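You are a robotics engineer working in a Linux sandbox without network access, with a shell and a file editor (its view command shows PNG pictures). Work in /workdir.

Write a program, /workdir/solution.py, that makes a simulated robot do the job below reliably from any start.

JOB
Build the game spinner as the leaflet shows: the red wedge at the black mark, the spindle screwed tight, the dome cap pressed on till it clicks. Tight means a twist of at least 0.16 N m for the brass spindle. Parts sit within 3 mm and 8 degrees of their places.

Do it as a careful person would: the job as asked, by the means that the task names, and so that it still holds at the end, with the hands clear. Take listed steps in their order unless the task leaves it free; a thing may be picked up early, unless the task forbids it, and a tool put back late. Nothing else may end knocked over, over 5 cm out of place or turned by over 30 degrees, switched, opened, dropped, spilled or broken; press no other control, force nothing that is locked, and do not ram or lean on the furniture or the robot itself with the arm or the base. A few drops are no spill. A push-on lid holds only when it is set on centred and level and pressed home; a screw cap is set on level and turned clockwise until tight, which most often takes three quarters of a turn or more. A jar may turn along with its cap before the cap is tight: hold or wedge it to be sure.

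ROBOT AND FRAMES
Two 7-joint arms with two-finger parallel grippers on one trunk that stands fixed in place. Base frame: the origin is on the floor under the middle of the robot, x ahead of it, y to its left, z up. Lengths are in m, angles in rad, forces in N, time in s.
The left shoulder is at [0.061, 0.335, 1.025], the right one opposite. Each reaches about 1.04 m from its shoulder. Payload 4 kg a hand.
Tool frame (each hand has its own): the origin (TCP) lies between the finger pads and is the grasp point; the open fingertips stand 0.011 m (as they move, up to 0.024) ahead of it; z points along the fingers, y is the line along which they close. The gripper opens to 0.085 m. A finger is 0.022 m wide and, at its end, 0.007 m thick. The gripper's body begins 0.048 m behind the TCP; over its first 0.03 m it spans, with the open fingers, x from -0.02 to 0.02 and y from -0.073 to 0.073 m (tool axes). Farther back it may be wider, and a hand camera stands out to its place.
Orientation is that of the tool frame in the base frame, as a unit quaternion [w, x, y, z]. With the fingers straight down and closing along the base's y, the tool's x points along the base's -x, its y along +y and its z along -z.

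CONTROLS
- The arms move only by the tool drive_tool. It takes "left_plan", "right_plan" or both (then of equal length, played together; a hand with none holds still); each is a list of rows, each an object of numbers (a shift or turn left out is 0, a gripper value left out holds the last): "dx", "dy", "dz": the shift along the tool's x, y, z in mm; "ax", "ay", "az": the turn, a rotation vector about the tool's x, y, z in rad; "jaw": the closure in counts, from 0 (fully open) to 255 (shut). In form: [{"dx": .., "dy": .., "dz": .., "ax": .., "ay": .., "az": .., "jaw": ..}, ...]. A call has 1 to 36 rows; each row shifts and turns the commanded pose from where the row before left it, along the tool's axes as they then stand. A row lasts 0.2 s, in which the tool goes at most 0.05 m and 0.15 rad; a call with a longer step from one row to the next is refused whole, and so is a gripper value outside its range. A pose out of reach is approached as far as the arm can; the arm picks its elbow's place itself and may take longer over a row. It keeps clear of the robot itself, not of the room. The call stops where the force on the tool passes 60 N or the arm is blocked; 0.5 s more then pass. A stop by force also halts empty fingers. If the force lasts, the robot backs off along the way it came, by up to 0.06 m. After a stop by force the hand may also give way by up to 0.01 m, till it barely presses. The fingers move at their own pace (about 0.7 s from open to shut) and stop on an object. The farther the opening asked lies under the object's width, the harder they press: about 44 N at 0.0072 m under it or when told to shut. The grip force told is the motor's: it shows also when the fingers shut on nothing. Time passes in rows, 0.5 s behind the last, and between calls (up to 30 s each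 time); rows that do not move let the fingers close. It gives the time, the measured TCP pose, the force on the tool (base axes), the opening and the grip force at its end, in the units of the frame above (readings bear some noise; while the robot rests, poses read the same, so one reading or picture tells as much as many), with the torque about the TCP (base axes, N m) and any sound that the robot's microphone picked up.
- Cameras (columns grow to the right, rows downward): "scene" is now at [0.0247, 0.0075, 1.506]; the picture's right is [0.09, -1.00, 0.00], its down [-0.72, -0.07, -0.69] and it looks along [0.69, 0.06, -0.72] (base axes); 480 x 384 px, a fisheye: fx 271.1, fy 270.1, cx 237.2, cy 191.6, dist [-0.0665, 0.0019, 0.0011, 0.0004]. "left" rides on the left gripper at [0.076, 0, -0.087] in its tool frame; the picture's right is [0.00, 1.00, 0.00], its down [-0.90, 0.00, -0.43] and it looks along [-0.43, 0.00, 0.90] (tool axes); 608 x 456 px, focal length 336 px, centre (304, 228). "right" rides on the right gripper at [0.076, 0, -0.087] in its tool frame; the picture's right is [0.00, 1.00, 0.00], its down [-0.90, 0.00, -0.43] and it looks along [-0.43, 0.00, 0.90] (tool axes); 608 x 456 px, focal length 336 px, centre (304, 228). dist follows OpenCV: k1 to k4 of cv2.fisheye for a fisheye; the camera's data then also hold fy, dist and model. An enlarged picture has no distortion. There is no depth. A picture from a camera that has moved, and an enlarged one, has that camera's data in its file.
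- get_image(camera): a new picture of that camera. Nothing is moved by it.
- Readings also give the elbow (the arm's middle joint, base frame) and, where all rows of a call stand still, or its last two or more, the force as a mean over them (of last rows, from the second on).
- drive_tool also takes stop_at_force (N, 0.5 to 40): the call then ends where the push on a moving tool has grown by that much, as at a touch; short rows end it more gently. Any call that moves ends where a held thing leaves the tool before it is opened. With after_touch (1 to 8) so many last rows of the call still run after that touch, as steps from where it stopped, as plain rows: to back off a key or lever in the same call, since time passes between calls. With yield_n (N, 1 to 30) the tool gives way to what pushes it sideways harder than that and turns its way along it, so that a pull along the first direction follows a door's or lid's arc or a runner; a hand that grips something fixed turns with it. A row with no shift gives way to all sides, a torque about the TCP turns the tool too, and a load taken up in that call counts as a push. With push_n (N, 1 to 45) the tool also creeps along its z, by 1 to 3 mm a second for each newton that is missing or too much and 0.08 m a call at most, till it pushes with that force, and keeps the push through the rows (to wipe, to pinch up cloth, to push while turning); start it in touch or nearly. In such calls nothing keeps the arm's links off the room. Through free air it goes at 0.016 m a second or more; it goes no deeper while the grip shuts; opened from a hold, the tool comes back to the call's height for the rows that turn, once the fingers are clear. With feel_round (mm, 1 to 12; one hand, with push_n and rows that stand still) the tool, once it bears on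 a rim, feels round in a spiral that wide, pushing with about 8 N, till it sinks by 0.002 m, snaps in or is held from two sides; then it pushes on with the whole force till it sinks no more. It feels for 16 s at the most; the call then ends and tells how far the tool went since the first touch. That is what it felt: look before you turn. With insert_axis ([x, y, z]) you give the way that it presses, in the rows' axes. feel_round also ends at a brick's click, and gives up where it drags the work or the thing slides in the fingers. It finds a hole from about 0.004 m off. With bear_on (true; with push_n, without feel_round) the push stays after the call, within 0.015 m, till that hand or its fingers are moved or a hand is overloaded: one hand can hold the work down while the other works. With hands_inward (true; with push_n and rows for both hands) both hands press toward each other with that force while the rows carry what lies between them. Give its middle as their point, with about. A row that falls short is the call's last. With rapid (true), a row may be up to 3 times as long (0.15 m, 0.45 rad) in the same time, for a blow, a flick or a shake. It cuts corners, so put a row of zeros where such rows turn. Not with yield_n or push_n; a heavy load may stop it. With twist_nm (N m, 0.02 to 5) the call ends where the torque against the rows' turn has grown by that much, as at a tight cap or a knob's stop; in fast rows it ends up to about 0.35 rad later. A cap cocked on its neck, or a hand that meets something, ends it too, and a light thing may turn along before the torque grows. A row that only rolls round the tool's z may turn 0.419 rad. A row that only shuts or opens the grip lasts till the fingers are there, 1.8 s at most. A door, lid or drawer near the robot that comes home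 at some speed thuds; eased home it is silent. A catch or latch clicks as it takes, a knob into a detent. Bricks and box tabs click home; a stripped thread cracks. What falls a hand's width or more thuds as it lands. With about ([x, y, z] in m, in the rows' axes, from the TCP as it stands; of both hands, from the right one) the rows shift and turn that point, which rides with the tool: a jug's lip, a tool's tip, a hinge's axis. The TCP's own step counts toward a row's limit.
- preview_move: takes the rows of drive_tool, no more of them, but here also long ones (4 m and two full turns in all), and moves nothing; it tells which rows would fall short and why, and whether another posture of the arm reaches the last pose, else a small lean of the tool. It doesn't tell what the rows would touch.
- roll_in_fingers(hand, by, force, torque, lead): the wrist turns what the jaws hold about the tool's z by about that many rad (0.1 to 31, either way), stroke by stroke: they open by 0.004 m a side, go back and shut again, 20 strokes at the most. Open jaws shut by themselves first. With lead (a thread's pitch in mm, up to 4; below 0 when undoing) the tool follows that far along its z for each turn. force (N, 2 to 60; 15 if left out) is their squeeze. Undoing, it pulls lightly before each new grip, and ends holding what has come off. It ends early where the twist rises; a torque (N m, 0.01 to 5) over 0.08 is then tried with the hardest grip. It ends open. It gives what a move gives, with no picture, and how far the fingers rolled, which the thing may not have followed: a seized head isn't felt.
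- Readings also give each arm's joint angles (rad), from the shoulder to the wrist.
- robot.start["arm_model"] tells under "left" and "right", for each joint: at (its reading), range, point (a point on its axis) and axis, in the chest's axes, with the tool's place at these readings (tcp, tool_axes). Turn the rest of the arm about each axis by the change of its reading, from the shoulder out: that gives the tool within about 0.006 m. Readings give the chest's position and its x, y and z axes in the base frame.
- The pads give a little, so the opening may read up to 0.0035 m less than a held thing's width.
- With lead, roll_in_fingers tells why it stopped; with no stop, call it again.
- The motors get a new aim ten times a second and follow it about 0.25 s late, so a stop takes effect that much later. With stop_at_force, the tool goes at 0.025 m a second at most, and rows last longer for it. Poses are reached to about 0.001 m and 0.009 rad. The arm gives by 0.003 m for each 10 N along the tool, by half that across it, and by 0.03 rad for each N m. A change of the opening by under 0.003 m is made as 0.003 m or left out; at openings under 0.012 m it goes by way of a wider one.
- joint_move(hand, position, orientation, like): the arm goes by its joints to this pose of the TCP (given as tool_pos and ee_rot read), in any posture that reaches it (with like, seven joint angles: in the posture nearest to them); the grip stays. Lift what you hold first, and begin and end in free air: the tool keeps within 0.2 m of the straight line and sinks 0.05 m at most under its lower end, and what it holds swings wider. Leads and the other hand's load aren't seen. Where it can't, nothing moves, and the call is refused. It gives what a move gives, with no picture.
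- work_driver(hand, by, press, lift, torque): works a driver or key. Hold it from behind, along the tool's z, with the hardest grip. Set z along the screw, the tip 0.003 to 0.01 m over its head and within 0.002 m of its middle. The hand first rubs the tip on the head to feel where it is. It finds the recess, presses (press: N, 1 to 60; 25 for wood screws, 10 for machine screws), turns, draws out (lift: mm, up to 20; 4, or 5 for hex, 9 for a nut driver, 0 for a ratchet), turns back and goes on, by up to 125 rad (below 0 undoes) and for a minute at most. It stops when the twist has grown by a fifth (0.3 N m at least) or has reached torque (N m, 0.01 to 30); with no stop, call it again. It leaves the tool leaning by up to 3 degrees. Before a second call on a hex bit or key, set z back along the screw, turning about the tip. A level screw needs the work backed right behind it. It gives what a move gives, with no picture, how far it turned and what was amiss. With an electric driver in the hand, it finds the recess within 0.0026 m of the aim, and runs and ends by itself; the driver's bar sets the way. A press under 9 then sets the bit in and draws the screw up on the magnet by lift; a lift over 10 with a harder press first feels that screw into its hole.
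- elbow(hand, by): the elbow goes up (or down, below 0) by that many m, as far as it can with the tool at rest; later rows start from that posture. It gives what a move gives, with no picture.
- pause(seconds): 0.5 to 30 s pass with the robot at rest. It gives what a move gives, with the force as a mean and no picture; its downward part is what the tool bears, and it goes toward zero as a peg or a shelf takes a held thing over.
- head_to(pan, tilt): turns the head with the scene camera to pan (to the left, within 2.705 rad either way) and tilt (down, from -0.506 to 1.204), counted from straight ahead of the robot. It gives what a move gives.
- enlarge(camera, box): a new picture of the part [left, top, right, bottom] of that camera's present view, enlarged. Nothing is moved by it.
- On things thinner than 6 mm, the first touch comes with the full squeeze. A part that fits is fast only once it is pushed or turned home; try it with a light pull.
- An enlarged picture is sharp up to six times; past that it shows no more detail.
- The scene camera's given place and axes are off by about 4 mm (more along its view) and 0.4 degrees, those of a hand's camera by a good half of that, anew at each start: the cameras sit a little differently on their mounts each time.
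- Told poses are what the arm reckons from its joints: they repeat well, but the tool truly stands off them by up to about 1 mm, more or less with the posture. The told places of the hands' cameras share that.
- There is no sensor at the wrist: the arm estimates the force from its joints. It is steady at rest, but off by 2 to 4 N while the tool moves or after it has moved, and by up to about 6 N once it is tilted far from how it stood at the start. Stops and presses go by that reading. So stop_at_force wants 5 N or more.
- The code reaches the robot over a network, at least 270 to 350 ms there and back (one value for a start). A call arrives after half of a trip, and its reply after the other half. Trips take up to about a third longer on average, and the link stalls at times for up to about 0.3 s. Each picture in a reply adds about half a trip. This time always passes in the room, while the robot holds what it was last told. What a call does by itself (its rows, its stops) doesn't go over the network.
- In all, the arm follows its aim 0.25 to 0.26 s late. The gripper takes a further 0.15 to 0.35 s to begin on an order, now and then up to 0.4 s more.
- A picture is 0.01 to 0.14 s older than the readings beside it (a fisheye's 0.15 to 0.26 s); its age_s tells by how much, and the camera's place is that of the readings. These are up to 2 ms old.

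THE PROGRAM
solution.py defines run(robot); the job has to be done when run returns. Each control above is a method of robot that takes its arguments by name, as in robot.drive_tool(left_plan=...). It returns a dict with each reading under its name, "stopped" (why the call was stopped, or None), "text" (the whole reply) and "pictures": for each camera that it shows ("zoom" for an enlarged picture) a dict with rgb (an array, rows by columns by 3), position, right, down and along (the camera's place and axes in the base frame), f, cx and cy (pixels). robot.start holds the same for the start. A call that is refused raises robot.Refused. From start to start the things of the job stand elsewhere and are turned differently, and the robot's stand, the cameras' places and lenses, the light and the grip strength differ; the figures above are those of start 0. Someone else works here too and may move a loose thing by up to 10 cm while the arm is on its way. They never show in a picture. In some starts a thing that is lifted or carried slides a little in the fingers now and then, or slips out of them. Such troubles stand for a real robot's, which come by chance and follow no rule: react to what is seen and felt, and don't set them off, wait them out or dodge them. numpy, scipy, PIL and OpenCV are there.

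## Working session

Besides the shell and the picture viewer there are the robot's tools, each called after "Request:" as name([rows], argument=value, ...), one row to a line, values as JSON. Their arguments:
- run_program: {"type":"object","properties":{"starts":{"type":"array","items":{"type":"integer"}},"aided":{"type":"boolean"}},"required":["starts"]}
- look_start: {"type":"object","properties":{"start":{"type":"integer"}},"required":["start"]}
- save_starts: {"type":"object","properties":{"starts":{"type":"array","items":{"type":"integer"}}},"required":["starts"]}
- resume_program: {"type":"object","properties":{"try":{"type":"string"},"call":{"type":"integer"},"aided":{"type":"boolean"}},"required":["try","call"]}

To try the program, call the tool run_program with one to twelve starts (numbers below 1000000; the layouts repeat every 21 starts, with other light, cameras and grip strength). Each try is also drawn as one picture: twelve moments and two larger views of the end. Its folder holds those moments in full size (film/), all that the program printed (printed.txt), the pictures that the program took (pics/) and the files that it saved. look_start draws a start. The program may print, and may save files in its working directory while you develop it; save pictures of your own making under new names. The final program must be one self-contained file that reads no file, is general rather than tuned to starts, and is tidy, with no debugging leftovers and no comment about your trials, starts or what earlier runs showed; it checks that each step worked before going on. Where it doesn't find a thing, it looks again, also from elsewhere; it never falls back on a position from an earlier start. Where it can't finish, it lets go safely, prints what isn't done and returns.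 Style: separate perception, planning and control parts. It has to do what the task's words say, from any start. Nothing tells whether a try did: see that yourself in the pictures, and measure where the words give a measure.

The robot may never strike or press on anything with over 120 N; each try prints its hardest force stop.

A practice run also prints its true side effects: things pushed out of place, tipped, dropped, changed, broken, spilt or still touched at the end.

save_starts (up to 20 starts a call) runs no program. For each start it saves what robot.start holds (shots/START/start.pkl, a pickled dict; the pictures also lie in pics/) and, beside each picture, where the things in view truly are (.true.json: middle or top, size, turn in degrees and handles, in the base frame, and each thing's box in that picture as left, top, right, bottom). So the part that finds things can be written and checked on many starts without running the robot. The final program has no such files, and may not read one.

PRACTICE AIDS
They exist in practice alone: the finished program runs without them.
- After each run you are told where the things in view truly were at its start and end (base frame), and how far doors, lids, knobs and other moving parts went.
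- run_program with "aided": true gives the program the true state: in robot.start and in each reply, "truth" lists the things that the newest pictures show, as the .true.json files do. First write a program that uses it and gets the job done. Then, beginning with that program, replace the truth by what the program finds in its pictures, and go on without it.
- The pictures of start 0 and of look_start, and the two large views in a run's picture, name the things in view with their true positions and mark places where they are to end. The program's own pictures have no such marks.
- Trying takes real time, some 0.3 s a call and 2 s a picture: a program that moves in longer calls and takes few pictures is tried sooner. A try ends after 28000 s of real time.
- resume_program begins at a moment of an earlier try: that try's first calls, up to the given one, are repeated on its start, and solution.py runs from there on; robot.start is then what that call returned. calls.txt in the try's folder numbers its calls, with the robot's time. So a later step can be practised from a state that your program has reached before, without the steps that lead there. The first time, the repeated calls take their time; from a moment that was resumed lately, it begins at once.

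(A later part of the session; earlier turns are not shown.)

View /workdir/runs/035_start145/film.png

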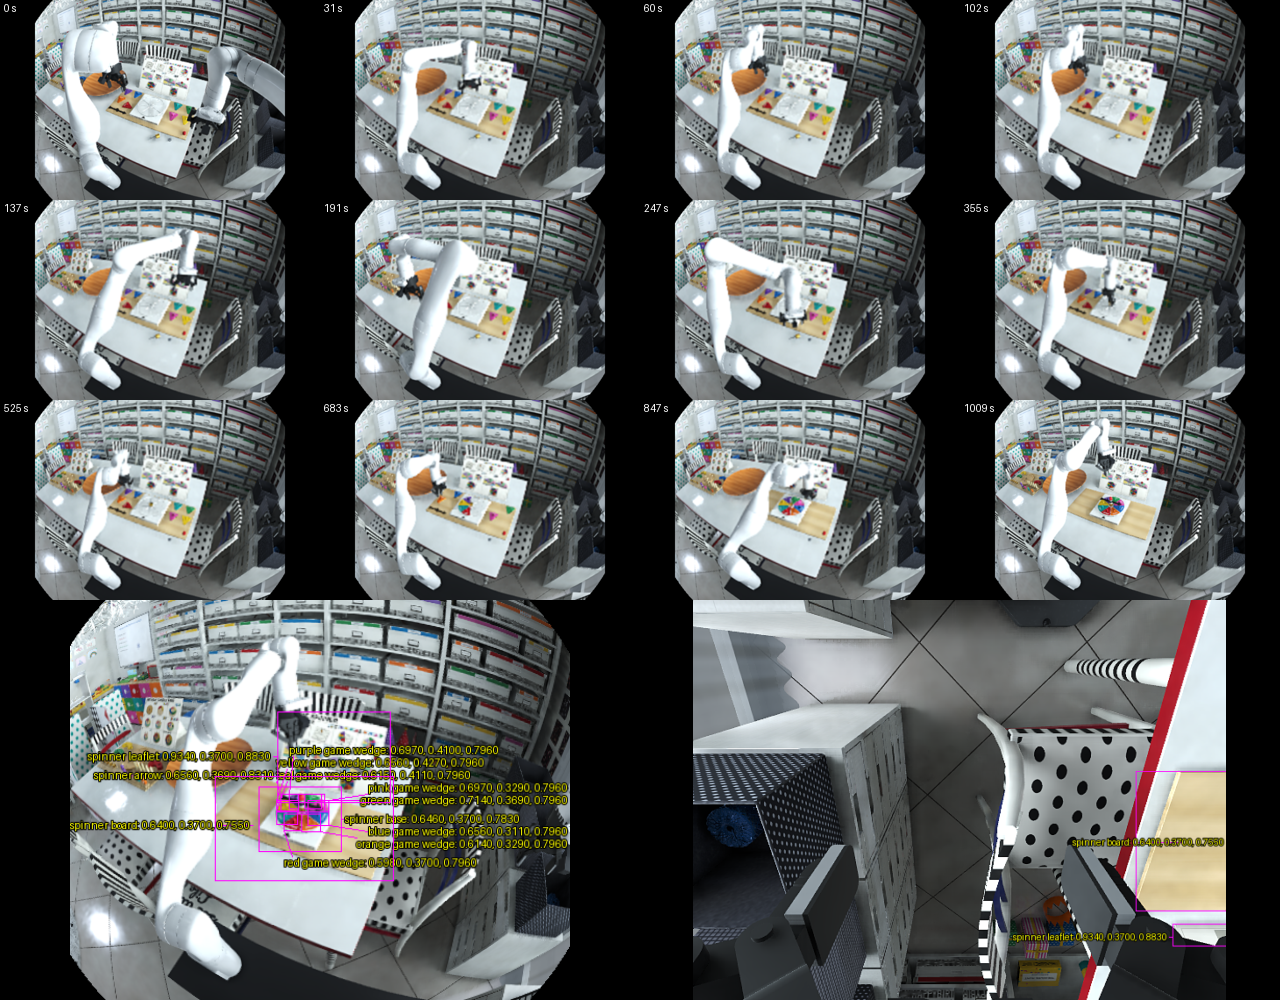

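Request:
run_program(starts=[150,151,152,153,154,155,156,157,158,159,160])

```text
start 150: the program ran to its end; ended at 1043 s after 363 calls; force stops 0; side effects: none; picture: runs/036_start150/film.png
truly, at the start (base frame, m): spinner base middle [0.645, 0.37, 0.783], turned -90.0 degrees; red game wedge middle [0.637, 0.542, 0.774], turned -90.0 degrees; teal game wedge middle [0.742, 0.198, 0.774], turned -90.0 degrees; yellow game wedge middle [0.637, 0.102, 0.774], turned -90.0 degrees; purple game wedge middle [0.728, 0.635, 0.774], turned -171.0 degrees; green game wedge middle [0.742, 0.102, 0.774], turned -90.0 degrees; pink game wedge middle [0.637, 0.198, 0.774], turned -90.0 degrees; blue game wedge middle [0.742, 0.542, 0.774], turned -90.0 degrees; orange game wedge middle [0.637, 0.638, 0.774], turned -90.0 degrees; nylon bush middle [0.428, 0.309, 0.755], turned 38.0 degrees; spinner arrow middle [0.53, 0.592, 0.767], turned -90.0 degrees; top collar middle [0.402, 0.254, 0.754], turned 85.0 degrees; brass spindle middle [0.445, 0.19, 0.763], turned 79.0 degrees; dome cap middle [0.372, 0.199, 0.76], turned 103.0 degrees; spinner board middle [0.64, 0.37, 0.755], turned -90.0 degrees
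truly, at the end (base frame, m): spinner base middle [0.644, 0.369, 0.783], turned -90.0 degrees; red game wedge middle [0.597, 0.369, 0.796], turned 90.0 degrees; teal game wedge middle [0.614, 0.41, 0.796], turned 45.0 degrees; yellow game wedge middle [0.654, 0.427, 0.796], turned 0.0 degrees; purple game wedge middle [0.696, 0.41, 0.796], turned -45.0 degrees; green game wedge middle [0.713, 0.369, 0.796], turned -90.0 degrees; pink game wedge middle [0.696, 0.328, 0.796], turned -135.0 degrees; blue game wedge middle [0.654, 0.311, 0.796], turned -180.0 degrees; orange game wedge middle [0.614, 0.328, 0.796], turned 135.0 degrees; nylon bush middle [0.654, 0.369, 0.82], turned -144.0 degrees; spinner arrow middle [0.655, 0.369, 0.831], turned -90.0 degrees; top collar middle [0.655, 0.369, 0.842], turned 115.0 degrees; brass spindle middle [0.654, 0.369, 0.825], turned -117.0 degrees; dome cap middle [0.654, 0.369, 0.86], turned 148.0 degrees; spinner board middle [0.64, 0.37, 0.755], turned -90.0 degrees; spinner leaflet middle [0.928, 0.401, 0.883], turned -89.0 degrees

start 151: the program ran to its end; ended at 1022 s after 378 calls; force stops 0; side effects: none; picture: runs/036_start151/film.png
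truly, at the start (base frame, m): spinner base middle [0.614, 0.363, 0.783], turned -91.0 degrees; red game wedge middle [0.581, 0.544, 0.774], turned -87.0 degrees; teal game wedge middle [0.708, 0.189, 0.774], turned -91.0 degrees; yellow game wedge middle [0.602, 0.095, 0.774], turned -91.0 degrees; purple game wedge middle [0.715, 0.629, 0.774], turned -91.0 degrees; green game wedge middle [0.707, 0.093, 0.774], turned -91.0 degrees; pink game wedge middle [0.603, 0.191, 0.774], turned -91.0 degrees; blue game wedge middle [0.714, 0.533, 0.774], turned -91.0 degrees; orange game wedge middle [0.61, 0.631, 0.774], turned -91.0 degrees; nylon bush middle [0.385, 0.336, 0.755], turned 10.0 degrees; spinner arrow middle [0.503, 0.586, 0.767], turned -91.0 degrees; top collar middle [0.325, 0.228, 0.754], turned 177.0 degrees; brass spindle middle [0.421, 0.258, 0.763], turned 164.0 degrees; dome cap middle [0.278, 0.206, 0.76], turned 131.0 degrees; spinner board middle [0.609, 0.363, 0.755], turned -91.0 degrees
truly, at the end (base frame, m): spinner base middle [0.614, 0.363, 0.783], turned -91.0 degrees; red game wedge middle [0.566, 0.364, 0.796], turned 89.0 degrees; teal game wedge middle [0.584, 0.404, 0.796], turned 44.0 degrees; yellow game wedge middle [0.625, 0.421, 0.796], turned -1.0 degrees; purple game wedge middle [0.665, 0.403, 0.796], turned -46.0 degrees; green game wedge middle [0.682, 0.362, 0.796], turned -91.0 degrees; pink game wedge middle [0.665, 0.321, 0.796], turned -136.0 degrees; blue game wedge middle [0.623, 0.305, 0.796], turned 179.0 degrees; orange game wedge middle [0.583, 0.322, 0.796], turned 134.0 degrees; nylon bush middle [0.624, 0.363, 0.82], turned 130.0 degrees; spinner arrow middle [0.624, 0.362, 0.831], turned -91.0 degrees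; top collar middle [0.624, 0.362, 0.842], turned 101.0 degrees; brass spindle middle [0.624, 0.363, 0.825], turned 32.0 degrees; dome cap middle [0.624, 0.363, 0.86], turned 25.0 degrees; spinner board middle [0.609, 0.363, 0.755], turned -91.0 degrees; spinner leaflet middle [0.884, 0.37, 0.883], turned -90.0 degrees

start 152: the program ran to its end; ended at 1033 s after 382 calls; force stops 0; side effects: none; picture: runs/036_start152/film.png
truly, at the start (base frame, m): spinner base middle [0.645, 0.37, 0.783], turned -90.0 degrees; red game wedge middle [0.637, 0.542, 0.774], turned -90.0 degrees; teal game wedge middle [0.742, 0.198, 0.774], turned -90.0 degrees; yellow game wedge middle [0.637, 0.102, 0.774], turned -90.0 degrees; purple game wedge middle [0.742, 0.638, 0.774], turned -90.0 degrees; green game wedge middle [0.742, 0.102, 0.774], turned -90.0 degrees; pink game wedge middle [0.637, 0.198, 0.774], turned -90.0 degrees; blue game wedge middle [0.742, 0.542, 0.774], turned -90.0 degrees; orange game wedge middle [0.637, 0.638, 0.774], turned -90.0 degrees; nylon bush middle [0.452, 0.37, 0.755], turned 149.0 degrees; spinner arrow middle [0.53, 0.592, 0.767], turned -90.0 degrees; top collar middle [0.421, 0.306, 0.754], turned -170.0 degrees; brass spindle middle [0.437, 0.144, 0.763], turned 87.0 degrees; dome cap middle [0.53, 0.079, 0.771], turned -90.0 degrees; spinner board middle [0.64, 0.37, 0.755], turned -90.0 degrees
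truly, at the end (base frame, m): spinner base middle [0.644, 0.369, 0.783], turned -90.0 degrees; red game wedge middle [0.596, 0.369, 0.796], turned 90.0 degrees; teal game wedge middle [0.613, 0.41, 0.796], turned 45.0 degrees; yellow game wedge middle [0.654, 0.427, 0.796], turned 0.0 degrees; purple game wedge middle [0.695, 0.411, 0.796], turned -45.0 degrees; green game wedge middle [0.712, 0.37, 0.796], turned -90.0 degrees; pink game wedge middle [0.695, 0.329, 0.796], turned -135.0 degrees; blue game wedge middle [0.654, 0.312, 0.796], turned -180.0 degrees; orange game wedge middle [0.613, 0.328, 0.796], turned 135.0 degrees; nylon bush middle [0.654, 0.369, 0.82], turned 149.0 degrees; spinner arrow middle [0.653, 0.369, 0.831], turned -90.0 degrees; top collar middle [0.654, 0.37, 0.842], turned -155.0 degrees; brass spindle middle [0.654, 0.369, 0.825], turned 123.0 degrees; dome cap middle [0.654, 0.369, 0.86], turned -59.0 degrees; spinner board middle [0.64, 0.37, 0.755], turned -90.0 degrees; spinner leaflet middle [0.924, 0.427, 0.883], turned -92.0 degrees

start 153: the program ran to its end; ended at 1068 s after 424 calls; force stops 0; side effects: none; picture: runs/036_start153/film.png
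truly, at the start (base frame, m): spinner base middle [0.661, 0.359, 0.783], turned -91.0 degrees; red game wedge middle [0.655, 0.531, 0.774], turned -91.0 degrees; teal game wedge middle [0.756, 0.186, 0.774], turned -91.0 degrees; yellow game wedge middle [0.65, 0.091, 0.774], turned -91.0 degrees; purple game wedge middle [0.761, 0.626, 0.774], turned -91.0 degrees; green game wedge middle [0.755, 0.09, 0.774], turned -91.0 degrees; pink game wedge middle [0.651, 0.187, 0.774], turned -91.0 degrees; blue game wedge middle [0.76, 0.53, 0.774], turned -91.0 degrees; orange game wedge middle [0.656, 0.627, 0.774], turned -91.0 degrees; nylon bush middle [0.421, 0.085, 0.755], turned 14.0 degrees; spinner arrow middle [0.548, 0.582, 0.767], turned -91.0 degrees; top collar middle [0.543, 0.115, 0.765], turned -91.0 degrees; brass spindle middle [0.471, 0.275, 0.763], turned 133.0 degrees; dome cap middle [0.543, 0.069, 0.771], turned -91.0 degrees; spinner board middle [0.656, 0.359, 0.755], turned -91.0 degrees
truly, at the end (base frame, m): spinner base middle [0.661, 0.36, 0.783], turned -91.0 degrees; red game wedge middle [0.613, 0.36, 0.796], turned 89.0 degrees; teal game wedge middle [0.63, 0.4, 0.796], turned 44.0 degrees; yellow game wedge middle [0.671, 0.418, 0.796], turned 0.0 degrees; purple game wedge middle [0.711, 0.399, 0.796], turned -46.0 degrees; green game wedge middle [0.728, 0.359, 0.796], turned -91.0 degrees; pink game wedge middle [0.711, 0.318, 0.796], turned -135.0 degrees; blue game wedge middle [0.67, 0.302, 0.796], turned 179.0 degrees; orange game wedge middle [0.629, 0.319, 0.796], turned 134.0 degrees; nylon bush middle [0.67, 0.359, 0.82], turned 59.0 degrees; spinner arrow middle [0.671, 0.359, 0.832], turned -91.0 degrees; top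 collar middle [0.67, 0.359, 0.843], turned -61.0 degrees; brass spindle middle [0.671, 0.36, 0.825], turned 132.0 degrees; dome cap middle [0.671, 0.36, 0.86], turned -46.0 degrees; spinner board middle [0.656, 0.359, 0.755], turned -91.0 degrees; spinner leaflet middle [0.934, 0.37, 0.883], turned -90.0 degrees

start 154: the program ran to its end; ended at 984 s after 373 calls; force stops 0; side effects: none; picture: runs/036_start154/film.png
truly, at the start (base frame, m): spinner base middle [0.662, 0.365, 0.783], turned -91.0 degrees; red game wedge middle [0.658, 0.537, 0.774], turned -91.0 degrees; teal game wedge middle [0.754, 0.19, 0.774], turned -91.0 degrees; yellow game wedge middle [0.647, 0.097, 0.774], turned -91.0 degrees; purple game wedge middle [0.766, 0.63, 0.774], turned -91.0 degrees; green game wedge middle [0.752, 0.094, 0.774], turned -91.0 degrees; pink game wedge middle [0.649, 0.193, 0.774], turned -91.0 degrees; blue game wedge middle [0.763, 0.534, 0.774], turned -91.0 degrees; orange game wedge middle [0.661, 0.633, 0.774], turned -91.0 degrees; nylon bush middle [0.512, 0.338, 0.766], turned 40.0 degrees; spinner arrow middle [0.552, 0.589, 0.767], turned -91.0 degrees; top collar middle [0.435, 0.378, 0.754], turned 13.0 degrees; brass spindle middle [0.449, 0.213, 0.763], turned -126.0 degrees; dome cap middle [0.379, 0.101, 0.76], turned 3.0 degrees; spinner board middle [0.657, 0.365, 0.755], turned -91.0 degrees
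truly, at the end (base frame, m): spinner base middle [0.662, 0.365, 0.783], turned -91.0 degrees; red game wedge middle [0.613, 0.367, 0.796], turned 88.0 degrees; teal game wedge middle [0.632, 0.407, 0.796], turned 43.0 degrees; yellow game wedge middle [0.673, 0.423, 0.796], turned -1.0 degrees; purple game wedge middle [0.714, 0.405, 0.796], turned -46.0 degrees; green game wedge middle [0.729, 0.363, 0.796], turned -91.0 degrees; pink game wedge middle [0.711, 0.323, 0.796], turned -137.0 degrees; blue game wedge middle [0.67, 0.307, 0.796], turned 179.0 degrees; orange game wedge middle [0.629, 0.325, 0.796], turned 133.0 degrees; nylon bush middle [0.672, 0.365, 0.82], turned -50.0 degrees; spinner arrow middle [0.671, 0.365, 0.831], turned -91.0 degrees; top collar middle [0.671, 0.365, 0.842], turned 11.0 degrees; brass spindle middle [0.672, 0.365, 0.825], turned 92.0 degrees; dome cap middle [0.672, 0.365, 0.86], turned 48.0 degrees; spinner board middle [0.657, 0.365, 0.755], turned -91.0 degrees; spinner leaflet middle [0.934, 0.37, 0.883], turned -90.0 degrees

start 155: the program ran to its end; ended at 1048 s after 400 calls; force stops 0; side effects: none; picture: runs/036_start155/film.png
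truly, at the start (base frame, m): spinner base middle [0.67, 0.359, 0.783], turned -91.0 degrees; red game wedge middle [0.665, 0.531, 0.774], turned -91.0 degrees; teal game wedge middle [0.764, 0.185, 0.774], turned -91.0 degrees; yellow game wedge middle [0.657, 0.091, 0.774], turned -91.0 degrees; purple game wedge middle [0.771, 0.625, 0.774], turned -91.0 degrees; green game wedge middle [0.762, 0.089, 0.774], turned -91.0 degrees; pink game wedge middle [0.659, 0.187, 0.774], turned -91.0 degrees; blue game wedge middle [0.77, 0.529, 0.774], turned -91.0 degrees; orange game wedge middle [0.667, 0.627, 0.774], turned -91.0 degrees; nylon bush middle [0.508, 0.313, 0.762], turned 144.0 degrees; spinner arrow middle [0.559, 0.583, 0.767], turned -91.0 degrees; top collar middle [0.457, 0.138, 0.754], turned 100.0 degrees; brass spindle middle [0.483, 0.183, 0.763], turned -53.0 degrees; dome cap middle [0.355, 0.159, 0.76], turned -28.0 degrees; spinner board middle [0.665, 0.359, 0.755], turned -91.0 degrees
truly, at the end (base frame, m): spinner base middle [0.671, 0.36, 0.783], turned -91.0 degrees; red game wedge middle [0.622, 0.362, 0.796], turned 89.0 degrees; teal game wedge middle [0.64, 0.402, 0.796], turned 43.0 degrees; yellow game wedge middle [0.682, 0.418, 0.796], turned -1.0 degrees; purple game wedge middle [0.722, 0.4, 0.796], turned -46.0 degrees; green game wedge middle [0.739, 0.358, 0.796], turned -92.0 degrees; pink game wedge middle [0.721, 0.318, 0.796], turned -137.0 degrees; blue game wedge middle [0.679, 0.302, 0.796], turned 179.0 degrees; orange game wedge middle [0.638, 0.32, 0.796], turned 134.0 degrees; nylon bush middle [0.681, 0.36, 0.82], turned 48.0 degrees; spinner arrow middle [0.681, 0.361, 0.832], turned -92.0 degrees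; top collar middle [0.681, 0.359, 0.843], turned 129.0 degrees; brass spindle middle [0.681, 0.36, 0.825], turned 117.0 degrees; dome cap middle [0.68, 0.36, 0.86], turned 15.0 degrees; spinner board middle [0.665, 0.359, 0.755], turned -91.0 degrees; spinner leaflet middle [0.934, 0.37, 0.883], turned -90.0 degrees

start 156: the program ran to its end; ended at 1028 s after 374 calls; force stops 0; side effects: none; picture: runs/036_start156/film.png
truly, at the start (base frame, m): spinner base middle [0.595, 0.37, 0.783], turned -90.0 degrees; red game wedge middle [0.587, 0.542, 0.774], turned -90.0 degrees; teal game wedge middle [0.692, 0.198, 0.774], turned -90.0 degrees; yellow game wedge middle [0.587, 0.102, 0.774], turned -90.0 degrees; purple game wedge middle [0.692, 0.638, 0.774], turned -90.0 degrees; green game wedge middle [0.692, 0.102, 0.774], turned -90.0 degrees; pink game wedge middle [0.587, 0.198, 0.774], turned -90.0 degrees; blue game wedge middle [0.707, 0.545, 0.774], turned -70.0 degrees; orange game wedge middle [0.587, 0.638, 0.774], turned -90.0 degrees; nylon bush middle [0.391, 0.194, 0.755], turned -102.0 degrees; spinner arrow middle [0.48, 0.592, 0.767], turned -90.0 degrees; top collar middle [0.384, 0.093, 0.754], turned -13.0 degrees; brass spindle middle [0.419, 0.316, 0.763], turned 60.0 degrees; dome cap middle [0.358, 0.244, 0.76], turned 36.0 degrees; spinner board middle [0.59, 0.37, 0.755], turned -90.0 degrees
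truly, at the end (base frame, m): spinner base middle [0.594, 0.369, 0.783], turned -90.0 degrees; red game wedge middle [0.546, 0.369, 0.796], turned 90.0 degrees; teal game wedge middle [0.563, 0.41, 0.796], turned 45.0 degrees; yellow game wedge middle [0.605, 0.427, 0.796], turned 0.0 degrees; purple game wedge middle [0.645, 0.41, 0.796], turned -45.0 degrees; green game wedge middle [0.662, 0.369, 0.796], turned -90.0 degrees; pink game wedge middle [0.645, 0.327, 0.796], turned -135.0 degrees; blue game wedge middle [0.605, 0.311, 0.796], turned 180.0 degrees; orange game wedge middle [0.563, 0.328, 0.796], turned 135.0 degrees; nylon bush middle [0.604, 0.369, 0.82], turned -72.0 degrees; spinner arrow middle [0.604, 0.368, 0.831], turned -90.0 degrees; top collar middle [0.604, 0.369, 0.842], turned 31.0 degrees; brass spindle middle [0.604, 0.369, 0.825], turned -70.0 degrees; dome cap middle [0.604, 0.369, 0.86], turned -24.0 degrees; spinner board middle [0.59, 0.37, 0.755], turned -90.0 degrees; spinner leaflet middle [0.87, 0.387, 0.883], turned -90.0 degrees

start 157: the program ran to its end; ended at 1157 s after 450 calls; force stops 0; side effects: none; picture: runs/036_start157/film.png
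truly, at the start (base frame, m): spinner base middle [0.645, 0.37, 0.783], turned -90.0 degrees; red game wedge middle [0.637, 0.542, 0.774], turned -90.0 degrees; teal game wedge middle [0.742, 0.198, 0.774], turned -90.0 degrees; yellow game wedge middle [0.637, 0.102, 0.774], turned -90.0 degrees; purple game wedge middle [0.742, 0.638, 0.774], turned -90.0 degrees; green game wedge middle [0.742, 0.102, 0.774], turned -90.0 degrees; pink game wedge middle [0.637, 0.198, 0.774], turned -90.0 degrees; blue game wedge middle [0.742, 0.542, 0.774], turned -90.0 degrees; orange game wedge middle [0.637, 0.638, 0.774], turned -90.0 degrees; nylon bush middle [0.45, 0.394, 0.755], turned -144.0 degrees; spinner arrow middle [0.53, 0.592, 0.767], turned -90.0 degrees; top collar middle [0.452, 0.126, 0.754], turned -92.0 degrees; brass spindle middle [0.42, 0.329, 0.763], turned -52.0 degrees; dome cap middle [0.448, 0.216, 0.76], turned -132.0 degrees; spinner board middle [0.64, 0.37, 0.755], turned -90.0 degrees
truly, at the end (base frame, m): spinner base middle [0.645, 0.37, 0.783], turned -90.0 degrees; red game wedge middle [0.597, 0.369, 0.796], turned 90.0 degrees; teal game wedge middle [0.614, 0.411, 0.796], turned 45.0 degrees; yellow game wedge middle [0.655, 0.427, 0.796], turned 0.0 degrees; purple game wedge middle [0.696, 0.41, 0.796], turned -45.0 degrees; green game wedge middle [0.713, 0.37, 0.796], turned -90.0 degrees; pink game wedge middle [0.696, 0.328, 0.796], turned -135.0 degrees; blue game wedge middle [0.655, 0.312, 0.796], turned 180.0 degrees; orange game wedge middle [0.614, 0.329, 0.796], turned 135.0 degrees; nylon bush middle [0.654, 0.369, 0.82], turned -145.0 degrees; spinner arrow middle [0.655, 0.37, 0.831], turned -90.0 degrees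; top collar middle [0.655, 0.369, 0.842], turned -62.0 degrees; brass spindle middle [0.655, 0.37, 0.825], turned 3.0 degrees; dome cap middle [0.655, 0.37, 0.86], turned -103.0 degrees; spinner board middle [0.64, 0.37, 0.755], turned -90.0 degrees; spinner leaflet middle [0.918, 0.392, 0.883], turned -90.0 degrees
Trying again: the orange wedge has left the fingers.

start 158: the program ran to its end; ended at 1004 s after 379 calls; force stops 0; side effects: none; picture: runs/036_start158/film.png
truly, at the start (base frame, m): spinner base middle [0.695, 0.37, 0.783], turned -90.0 degrees; red game wedge middle [0.687, 0.542, 0.774], turned -90.0 degrees; teal game wedge middle [0.792, 0.198, 0.774], turned -90.0 degrees; yellow game wedge middle [0.687, 0.102, 0.774], turned -90.0 degrees; purple game wedge middle [0.829, 0.633, 0.774], turned -94.0 degrees; green game wedge middle [0.792, 0.102, 0.774], turned -90.0 degrees; pink game wedge middle [0.687, 0.198, 0.774], turned -90.0 degrees; blue game wedge middle [0.792, 0.542, 0.774], turned -90.0 degrees; orange game wedge middle [0.687, 0.638, 0.774], turned -90.0 degrees; nylon bush middle [0.58, 0.171, 0.766], turned -90.0 degrees; spinner arrow middle [0.58, 0.592, 0.767], turned -90.0 degrees; top collar middle [0.392, 0.14, 0.754], turned 31.0 degrees; brass spindle middle [0.495, 0.178, 0.763], turned 93.0 degrees; dome cap middle [0.58, 0.079, 0.771], turned -90.0 degrees; spinner board middle [0.69, 0.37, 0.755], turned -90.0 degrees
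truly, at the end (base frame, m): spinner base middle [0.695, 0.37, 0.783], turned -90.0 degrees; red game wedge middle [0.647, 0.371, 0.796], turned 90.0 degrees; teal game wedge middle [0.664, 0.411, 0.796], turned 45.0 degrees; yellow game wedge middle [0.705, 0.428, 0.796], turned 1.0 degrees; purple game wedge middle [0.746, 0.411, 0.796], turned -45.0 degrees; green game wedge middle [0.763, 0.371, 0.796], turned -90.0 degrees; pink game wedge middle [0.746, 0.33, 0.796], turned -135.0 degrees; blue game wedge middle [0.705, 0.313, 0.796], turned -180.0 degrees; orange game wedge middle [0.664, 0.33, 0.796], turned 135.0 degrees; nylon bush middle [0.705, 0.371, 0.82], turned -59.0 degrees; spinner arrow middle [0.704, 0.371, 0.831], turned -90.0 degrees; top collar middle [0.705, 0.371, 0.842], turned 76.0 degrees; brass spindle middle [0.705, 0.37, 0.825], turned -108.0 degrees; dome cap middle [0.705, 0.37, 0.86], turned -60.0 degrees; spinner board middle [0.69, 0.37, 0.755], turned -90.0 degrees; spinner leaflet middle [0.984, 0.37, 0.883], turned -90.0 degrees
Trying again: the spindle is no longer where it was.

start 159: the program ran to its end; ended at 977 s after 380 calls; force stops 0; side effects: none; picture: runs/036_start159/film.png
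truly, at the start (base frame, m): spinner base middle [0.645, 0.37, 0.783], turned -90.0 degrees; red game wedge middle [0.637, 0.542, 0.774], turned -90.0 degrees; teal game wedge middle [0.742, 0.198, 0.774], turned -90.0 degrees; yellow game wedge middle [0.637, 0.102, 0.774], turned -90.0 degrees; purple game wedge middle [0.742, 0.638, 0.774], turned -90.0 degrees; green game wedge middle [0.742, 0.102, 0.774], turned -90.0 degrees; pink game wedge middle [0.637, 0.198, 0.774], turned -90.0 degrees; blue game wedge middle [0.742, 0.542, 0.774], turned -90.0 degrees; orange game wedge middle [0.637, 0.638, 0.774], turned -90.0 degrees; nylon bush middle [0.797, 0.312, 0.761], turned 69.0 degrees; spinner arrow middle [0.53, 0.592, 0.767], turned -90.0 degrees; top collar middle [0.53, 0.125, 0.765], turned -90.0 degrees; brass spindle middle [0.439, 0.245, 0.763], turned 52.0 degrees; dome cap middle [0.344, 0.246, 0.76], turned -112.0 degrees; spinner board middle [0.64, 0.37, 0.755], turned -90.0 degrees
truly, at the end (base frame, m): spinner base middle [0.645, 0.37, 0.783], turned -90.0 degrees; red game wedge middle [0.597, 0.37, 0.796], turned 90.0 degrees; teal game wedge middle [0.614, 0.41, 0.796], turned 45.0 degrees; yellow game wedge middle [0.654, 0.428, 0.796], turned 0.0 degrees; purple game wedge middle [0.696, 0.411, 0.796], turned -45.0 degrees; green game wedge middle [0.713, 0.37, 0.796], turned -89.0 degrees; pink game wedge middle [0.696, 0.329, 0.796], turned -135.0 degrees; blue game wedge middle [0.655, 0.312, 0.796], turned 180.0 degrees; orange game wedge middle [0.614, 0.329, 0.796], turned 135.0 degrees; nylon bush middle [0.655, 0.37, 0.82], turned 166.0 degrees; spinner arrow middle [0.655, 0.37, 0.831], turned -90.0 degrees; top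 collar middle [0.655, 0.37, 0.842], turned -59.0 degrees; brass spindle middle [0.655, 0.37, 0.825], turned -71.0 degrees; dome cap middle [0.655, 0.37, 0.86], turned -173.0 degrees; spinner board middle [0.64, 0.37, 0.755], turned -90.0 degrees; spinner leaflet middle [0.934, 0.37, 0.883], turned -90.0 degrees
Trying again: the red wedge has left the fingers.

start 160: the program ran to its end; ended at 1091 s after 427 calls; force stops 0; side effects: none; picture: runs/036_start160/film.png
truly, at the start (base frame, m): spinner base middle [0.627, 0.359, 0.783], turned -90.0 degrees; red game wedge middle [0.62, 0.531, 0.774], turned -90.0 degrees; teal game wedge middle [0.723, 0.186, 0.774], turned -90.0 degrees; yellow game wedge middle [0.618, 0.091, 0.774], turned -90.0 degrees; purple game wedge middle [0.726, 0.626, 0.774], turned -90.0 degrees; green game wedge middle [0.723, 0.09, 0.774], turned -90.0 degrees; pink game wedge middle [0.618, 0.187, 0.774], turned -90.0 degrees; blue game wedge middle [0.725, 0.53, 0.774], turned -90.0 degrees; orange game wedge middle [0.621, 0.627, 0.774], turned -90.0 degrees; nylon bush middle [0.354, 0.308, 0.755], turned -171.0 degrees; spinner arrow middle [0.514, 0.582, 0.767], turned -90.0 degrees; top collar middle [0.321, 0.117, 0.754], turned 12.0 degrees; brass spindle middle [0.441, 0.186, 0.763], turned 53.0 degrees; dome cap middle [0.315, 0.202, 0.76], turned 171.0 degrees; spinner board middle [0.622, 0.359, 0.755], turned -90.0 degrees
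truly, at the end (base frame, m): spinner base middle [0.626, 0.359, 0.783], turned -90.0 degrees; red game wedge middle [0.578, 0.36, 0.796], turned 89.0 degrees; teal game wedge middle [0.596, 0.4, 0.796], turned 45.0 degrees; yellow game wedge middle [0.637, 0.417, 0.796], turned 0.0 degrees; purple game wedge middle [0.678, 0.4, 0.796], turned -45.0 degrees; green game wedge middle [0.694, 0.359, 0.796], turned -90.0 degrees; pink game wedge middle [0.677, 0.318, 0.796], turned -135.0 degrees; blue game wedge middle [0.635, 0.302, 0.796], turned 180.0 degrees; orange game wedge middle [0.595, 0.318, 0.796], turned 134.0 degrees; nylon bush middle [0.636, 0.36, 0.82], turned 115.0 degrees; spinner arrow middle [0.637, 0.359, 0.831], turned -90.0 degrees; top collar middle [0.637, 0.36, 0.842], turned -156.0 degrees; brass spindle middle [0.636, 0.359, 0.825], turned 96.0 degrees; dome cap middle [0.636, 0.359, 0.86], turned 95.0 degrees; spinner board middle [0.622, 0.359, 0.755], turned -90.0 degrees; spinner leaflet middle [0.884, 0.37, 0.883], turned -90.0 degrees
Trying again: the spindle is no longer where it was.
Trying again: the collar has left the fingers.
```

```bash
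cd /workdir; md5sum solution.py runs/036_start160/solution.py; grep -H . runs/03[56]_*/printed.txt | sed 's#runs/##; s#/printed.txt##'; grep -l Stopped runs/03[56]_*/printed.txt | wc -l; f=$(ls runs/036_start157/pics/*_left.png | sort -V | tail -1); cp $f dev/last_view.png; echo $f
```

```text
c08f3119b11c5684a42d701014277079  solution.py
c08f3119b11c5684a42d701014277079  runs/036_start160/solution.py
035_start119:Trying again: the fingers met something on their way down to the spindle.
035_start145:Trying again: the green wedge is no longer where it was.
035_start146:Trying again: the red wedge is no longer where it was.
035_start5034:Trying again: the purple wedge is no longer where it was.
036_start157:Trying again: the orange wedge has left the fingers.
036_start158:Trying again: the spindle is no longer where it was.
036_start159:Trying again: the red wedge has left the fingers.
036_start160:Trying again: the spindle is no longer where it was.
036_start160:Trying again: the collar has left the fingers.
0
runs/036_start157/pics/496_left.png
```

View /workdir/dev/last_view.png

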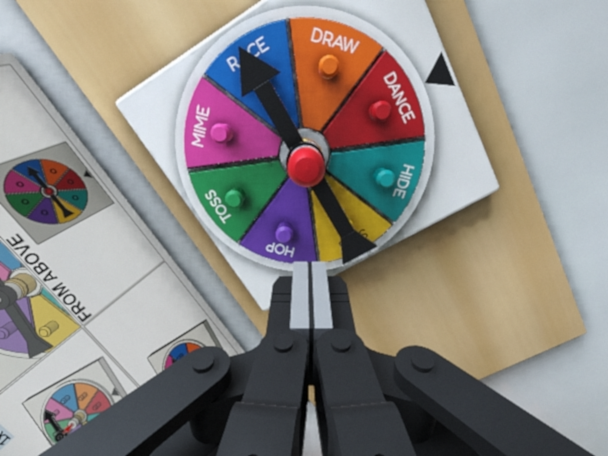

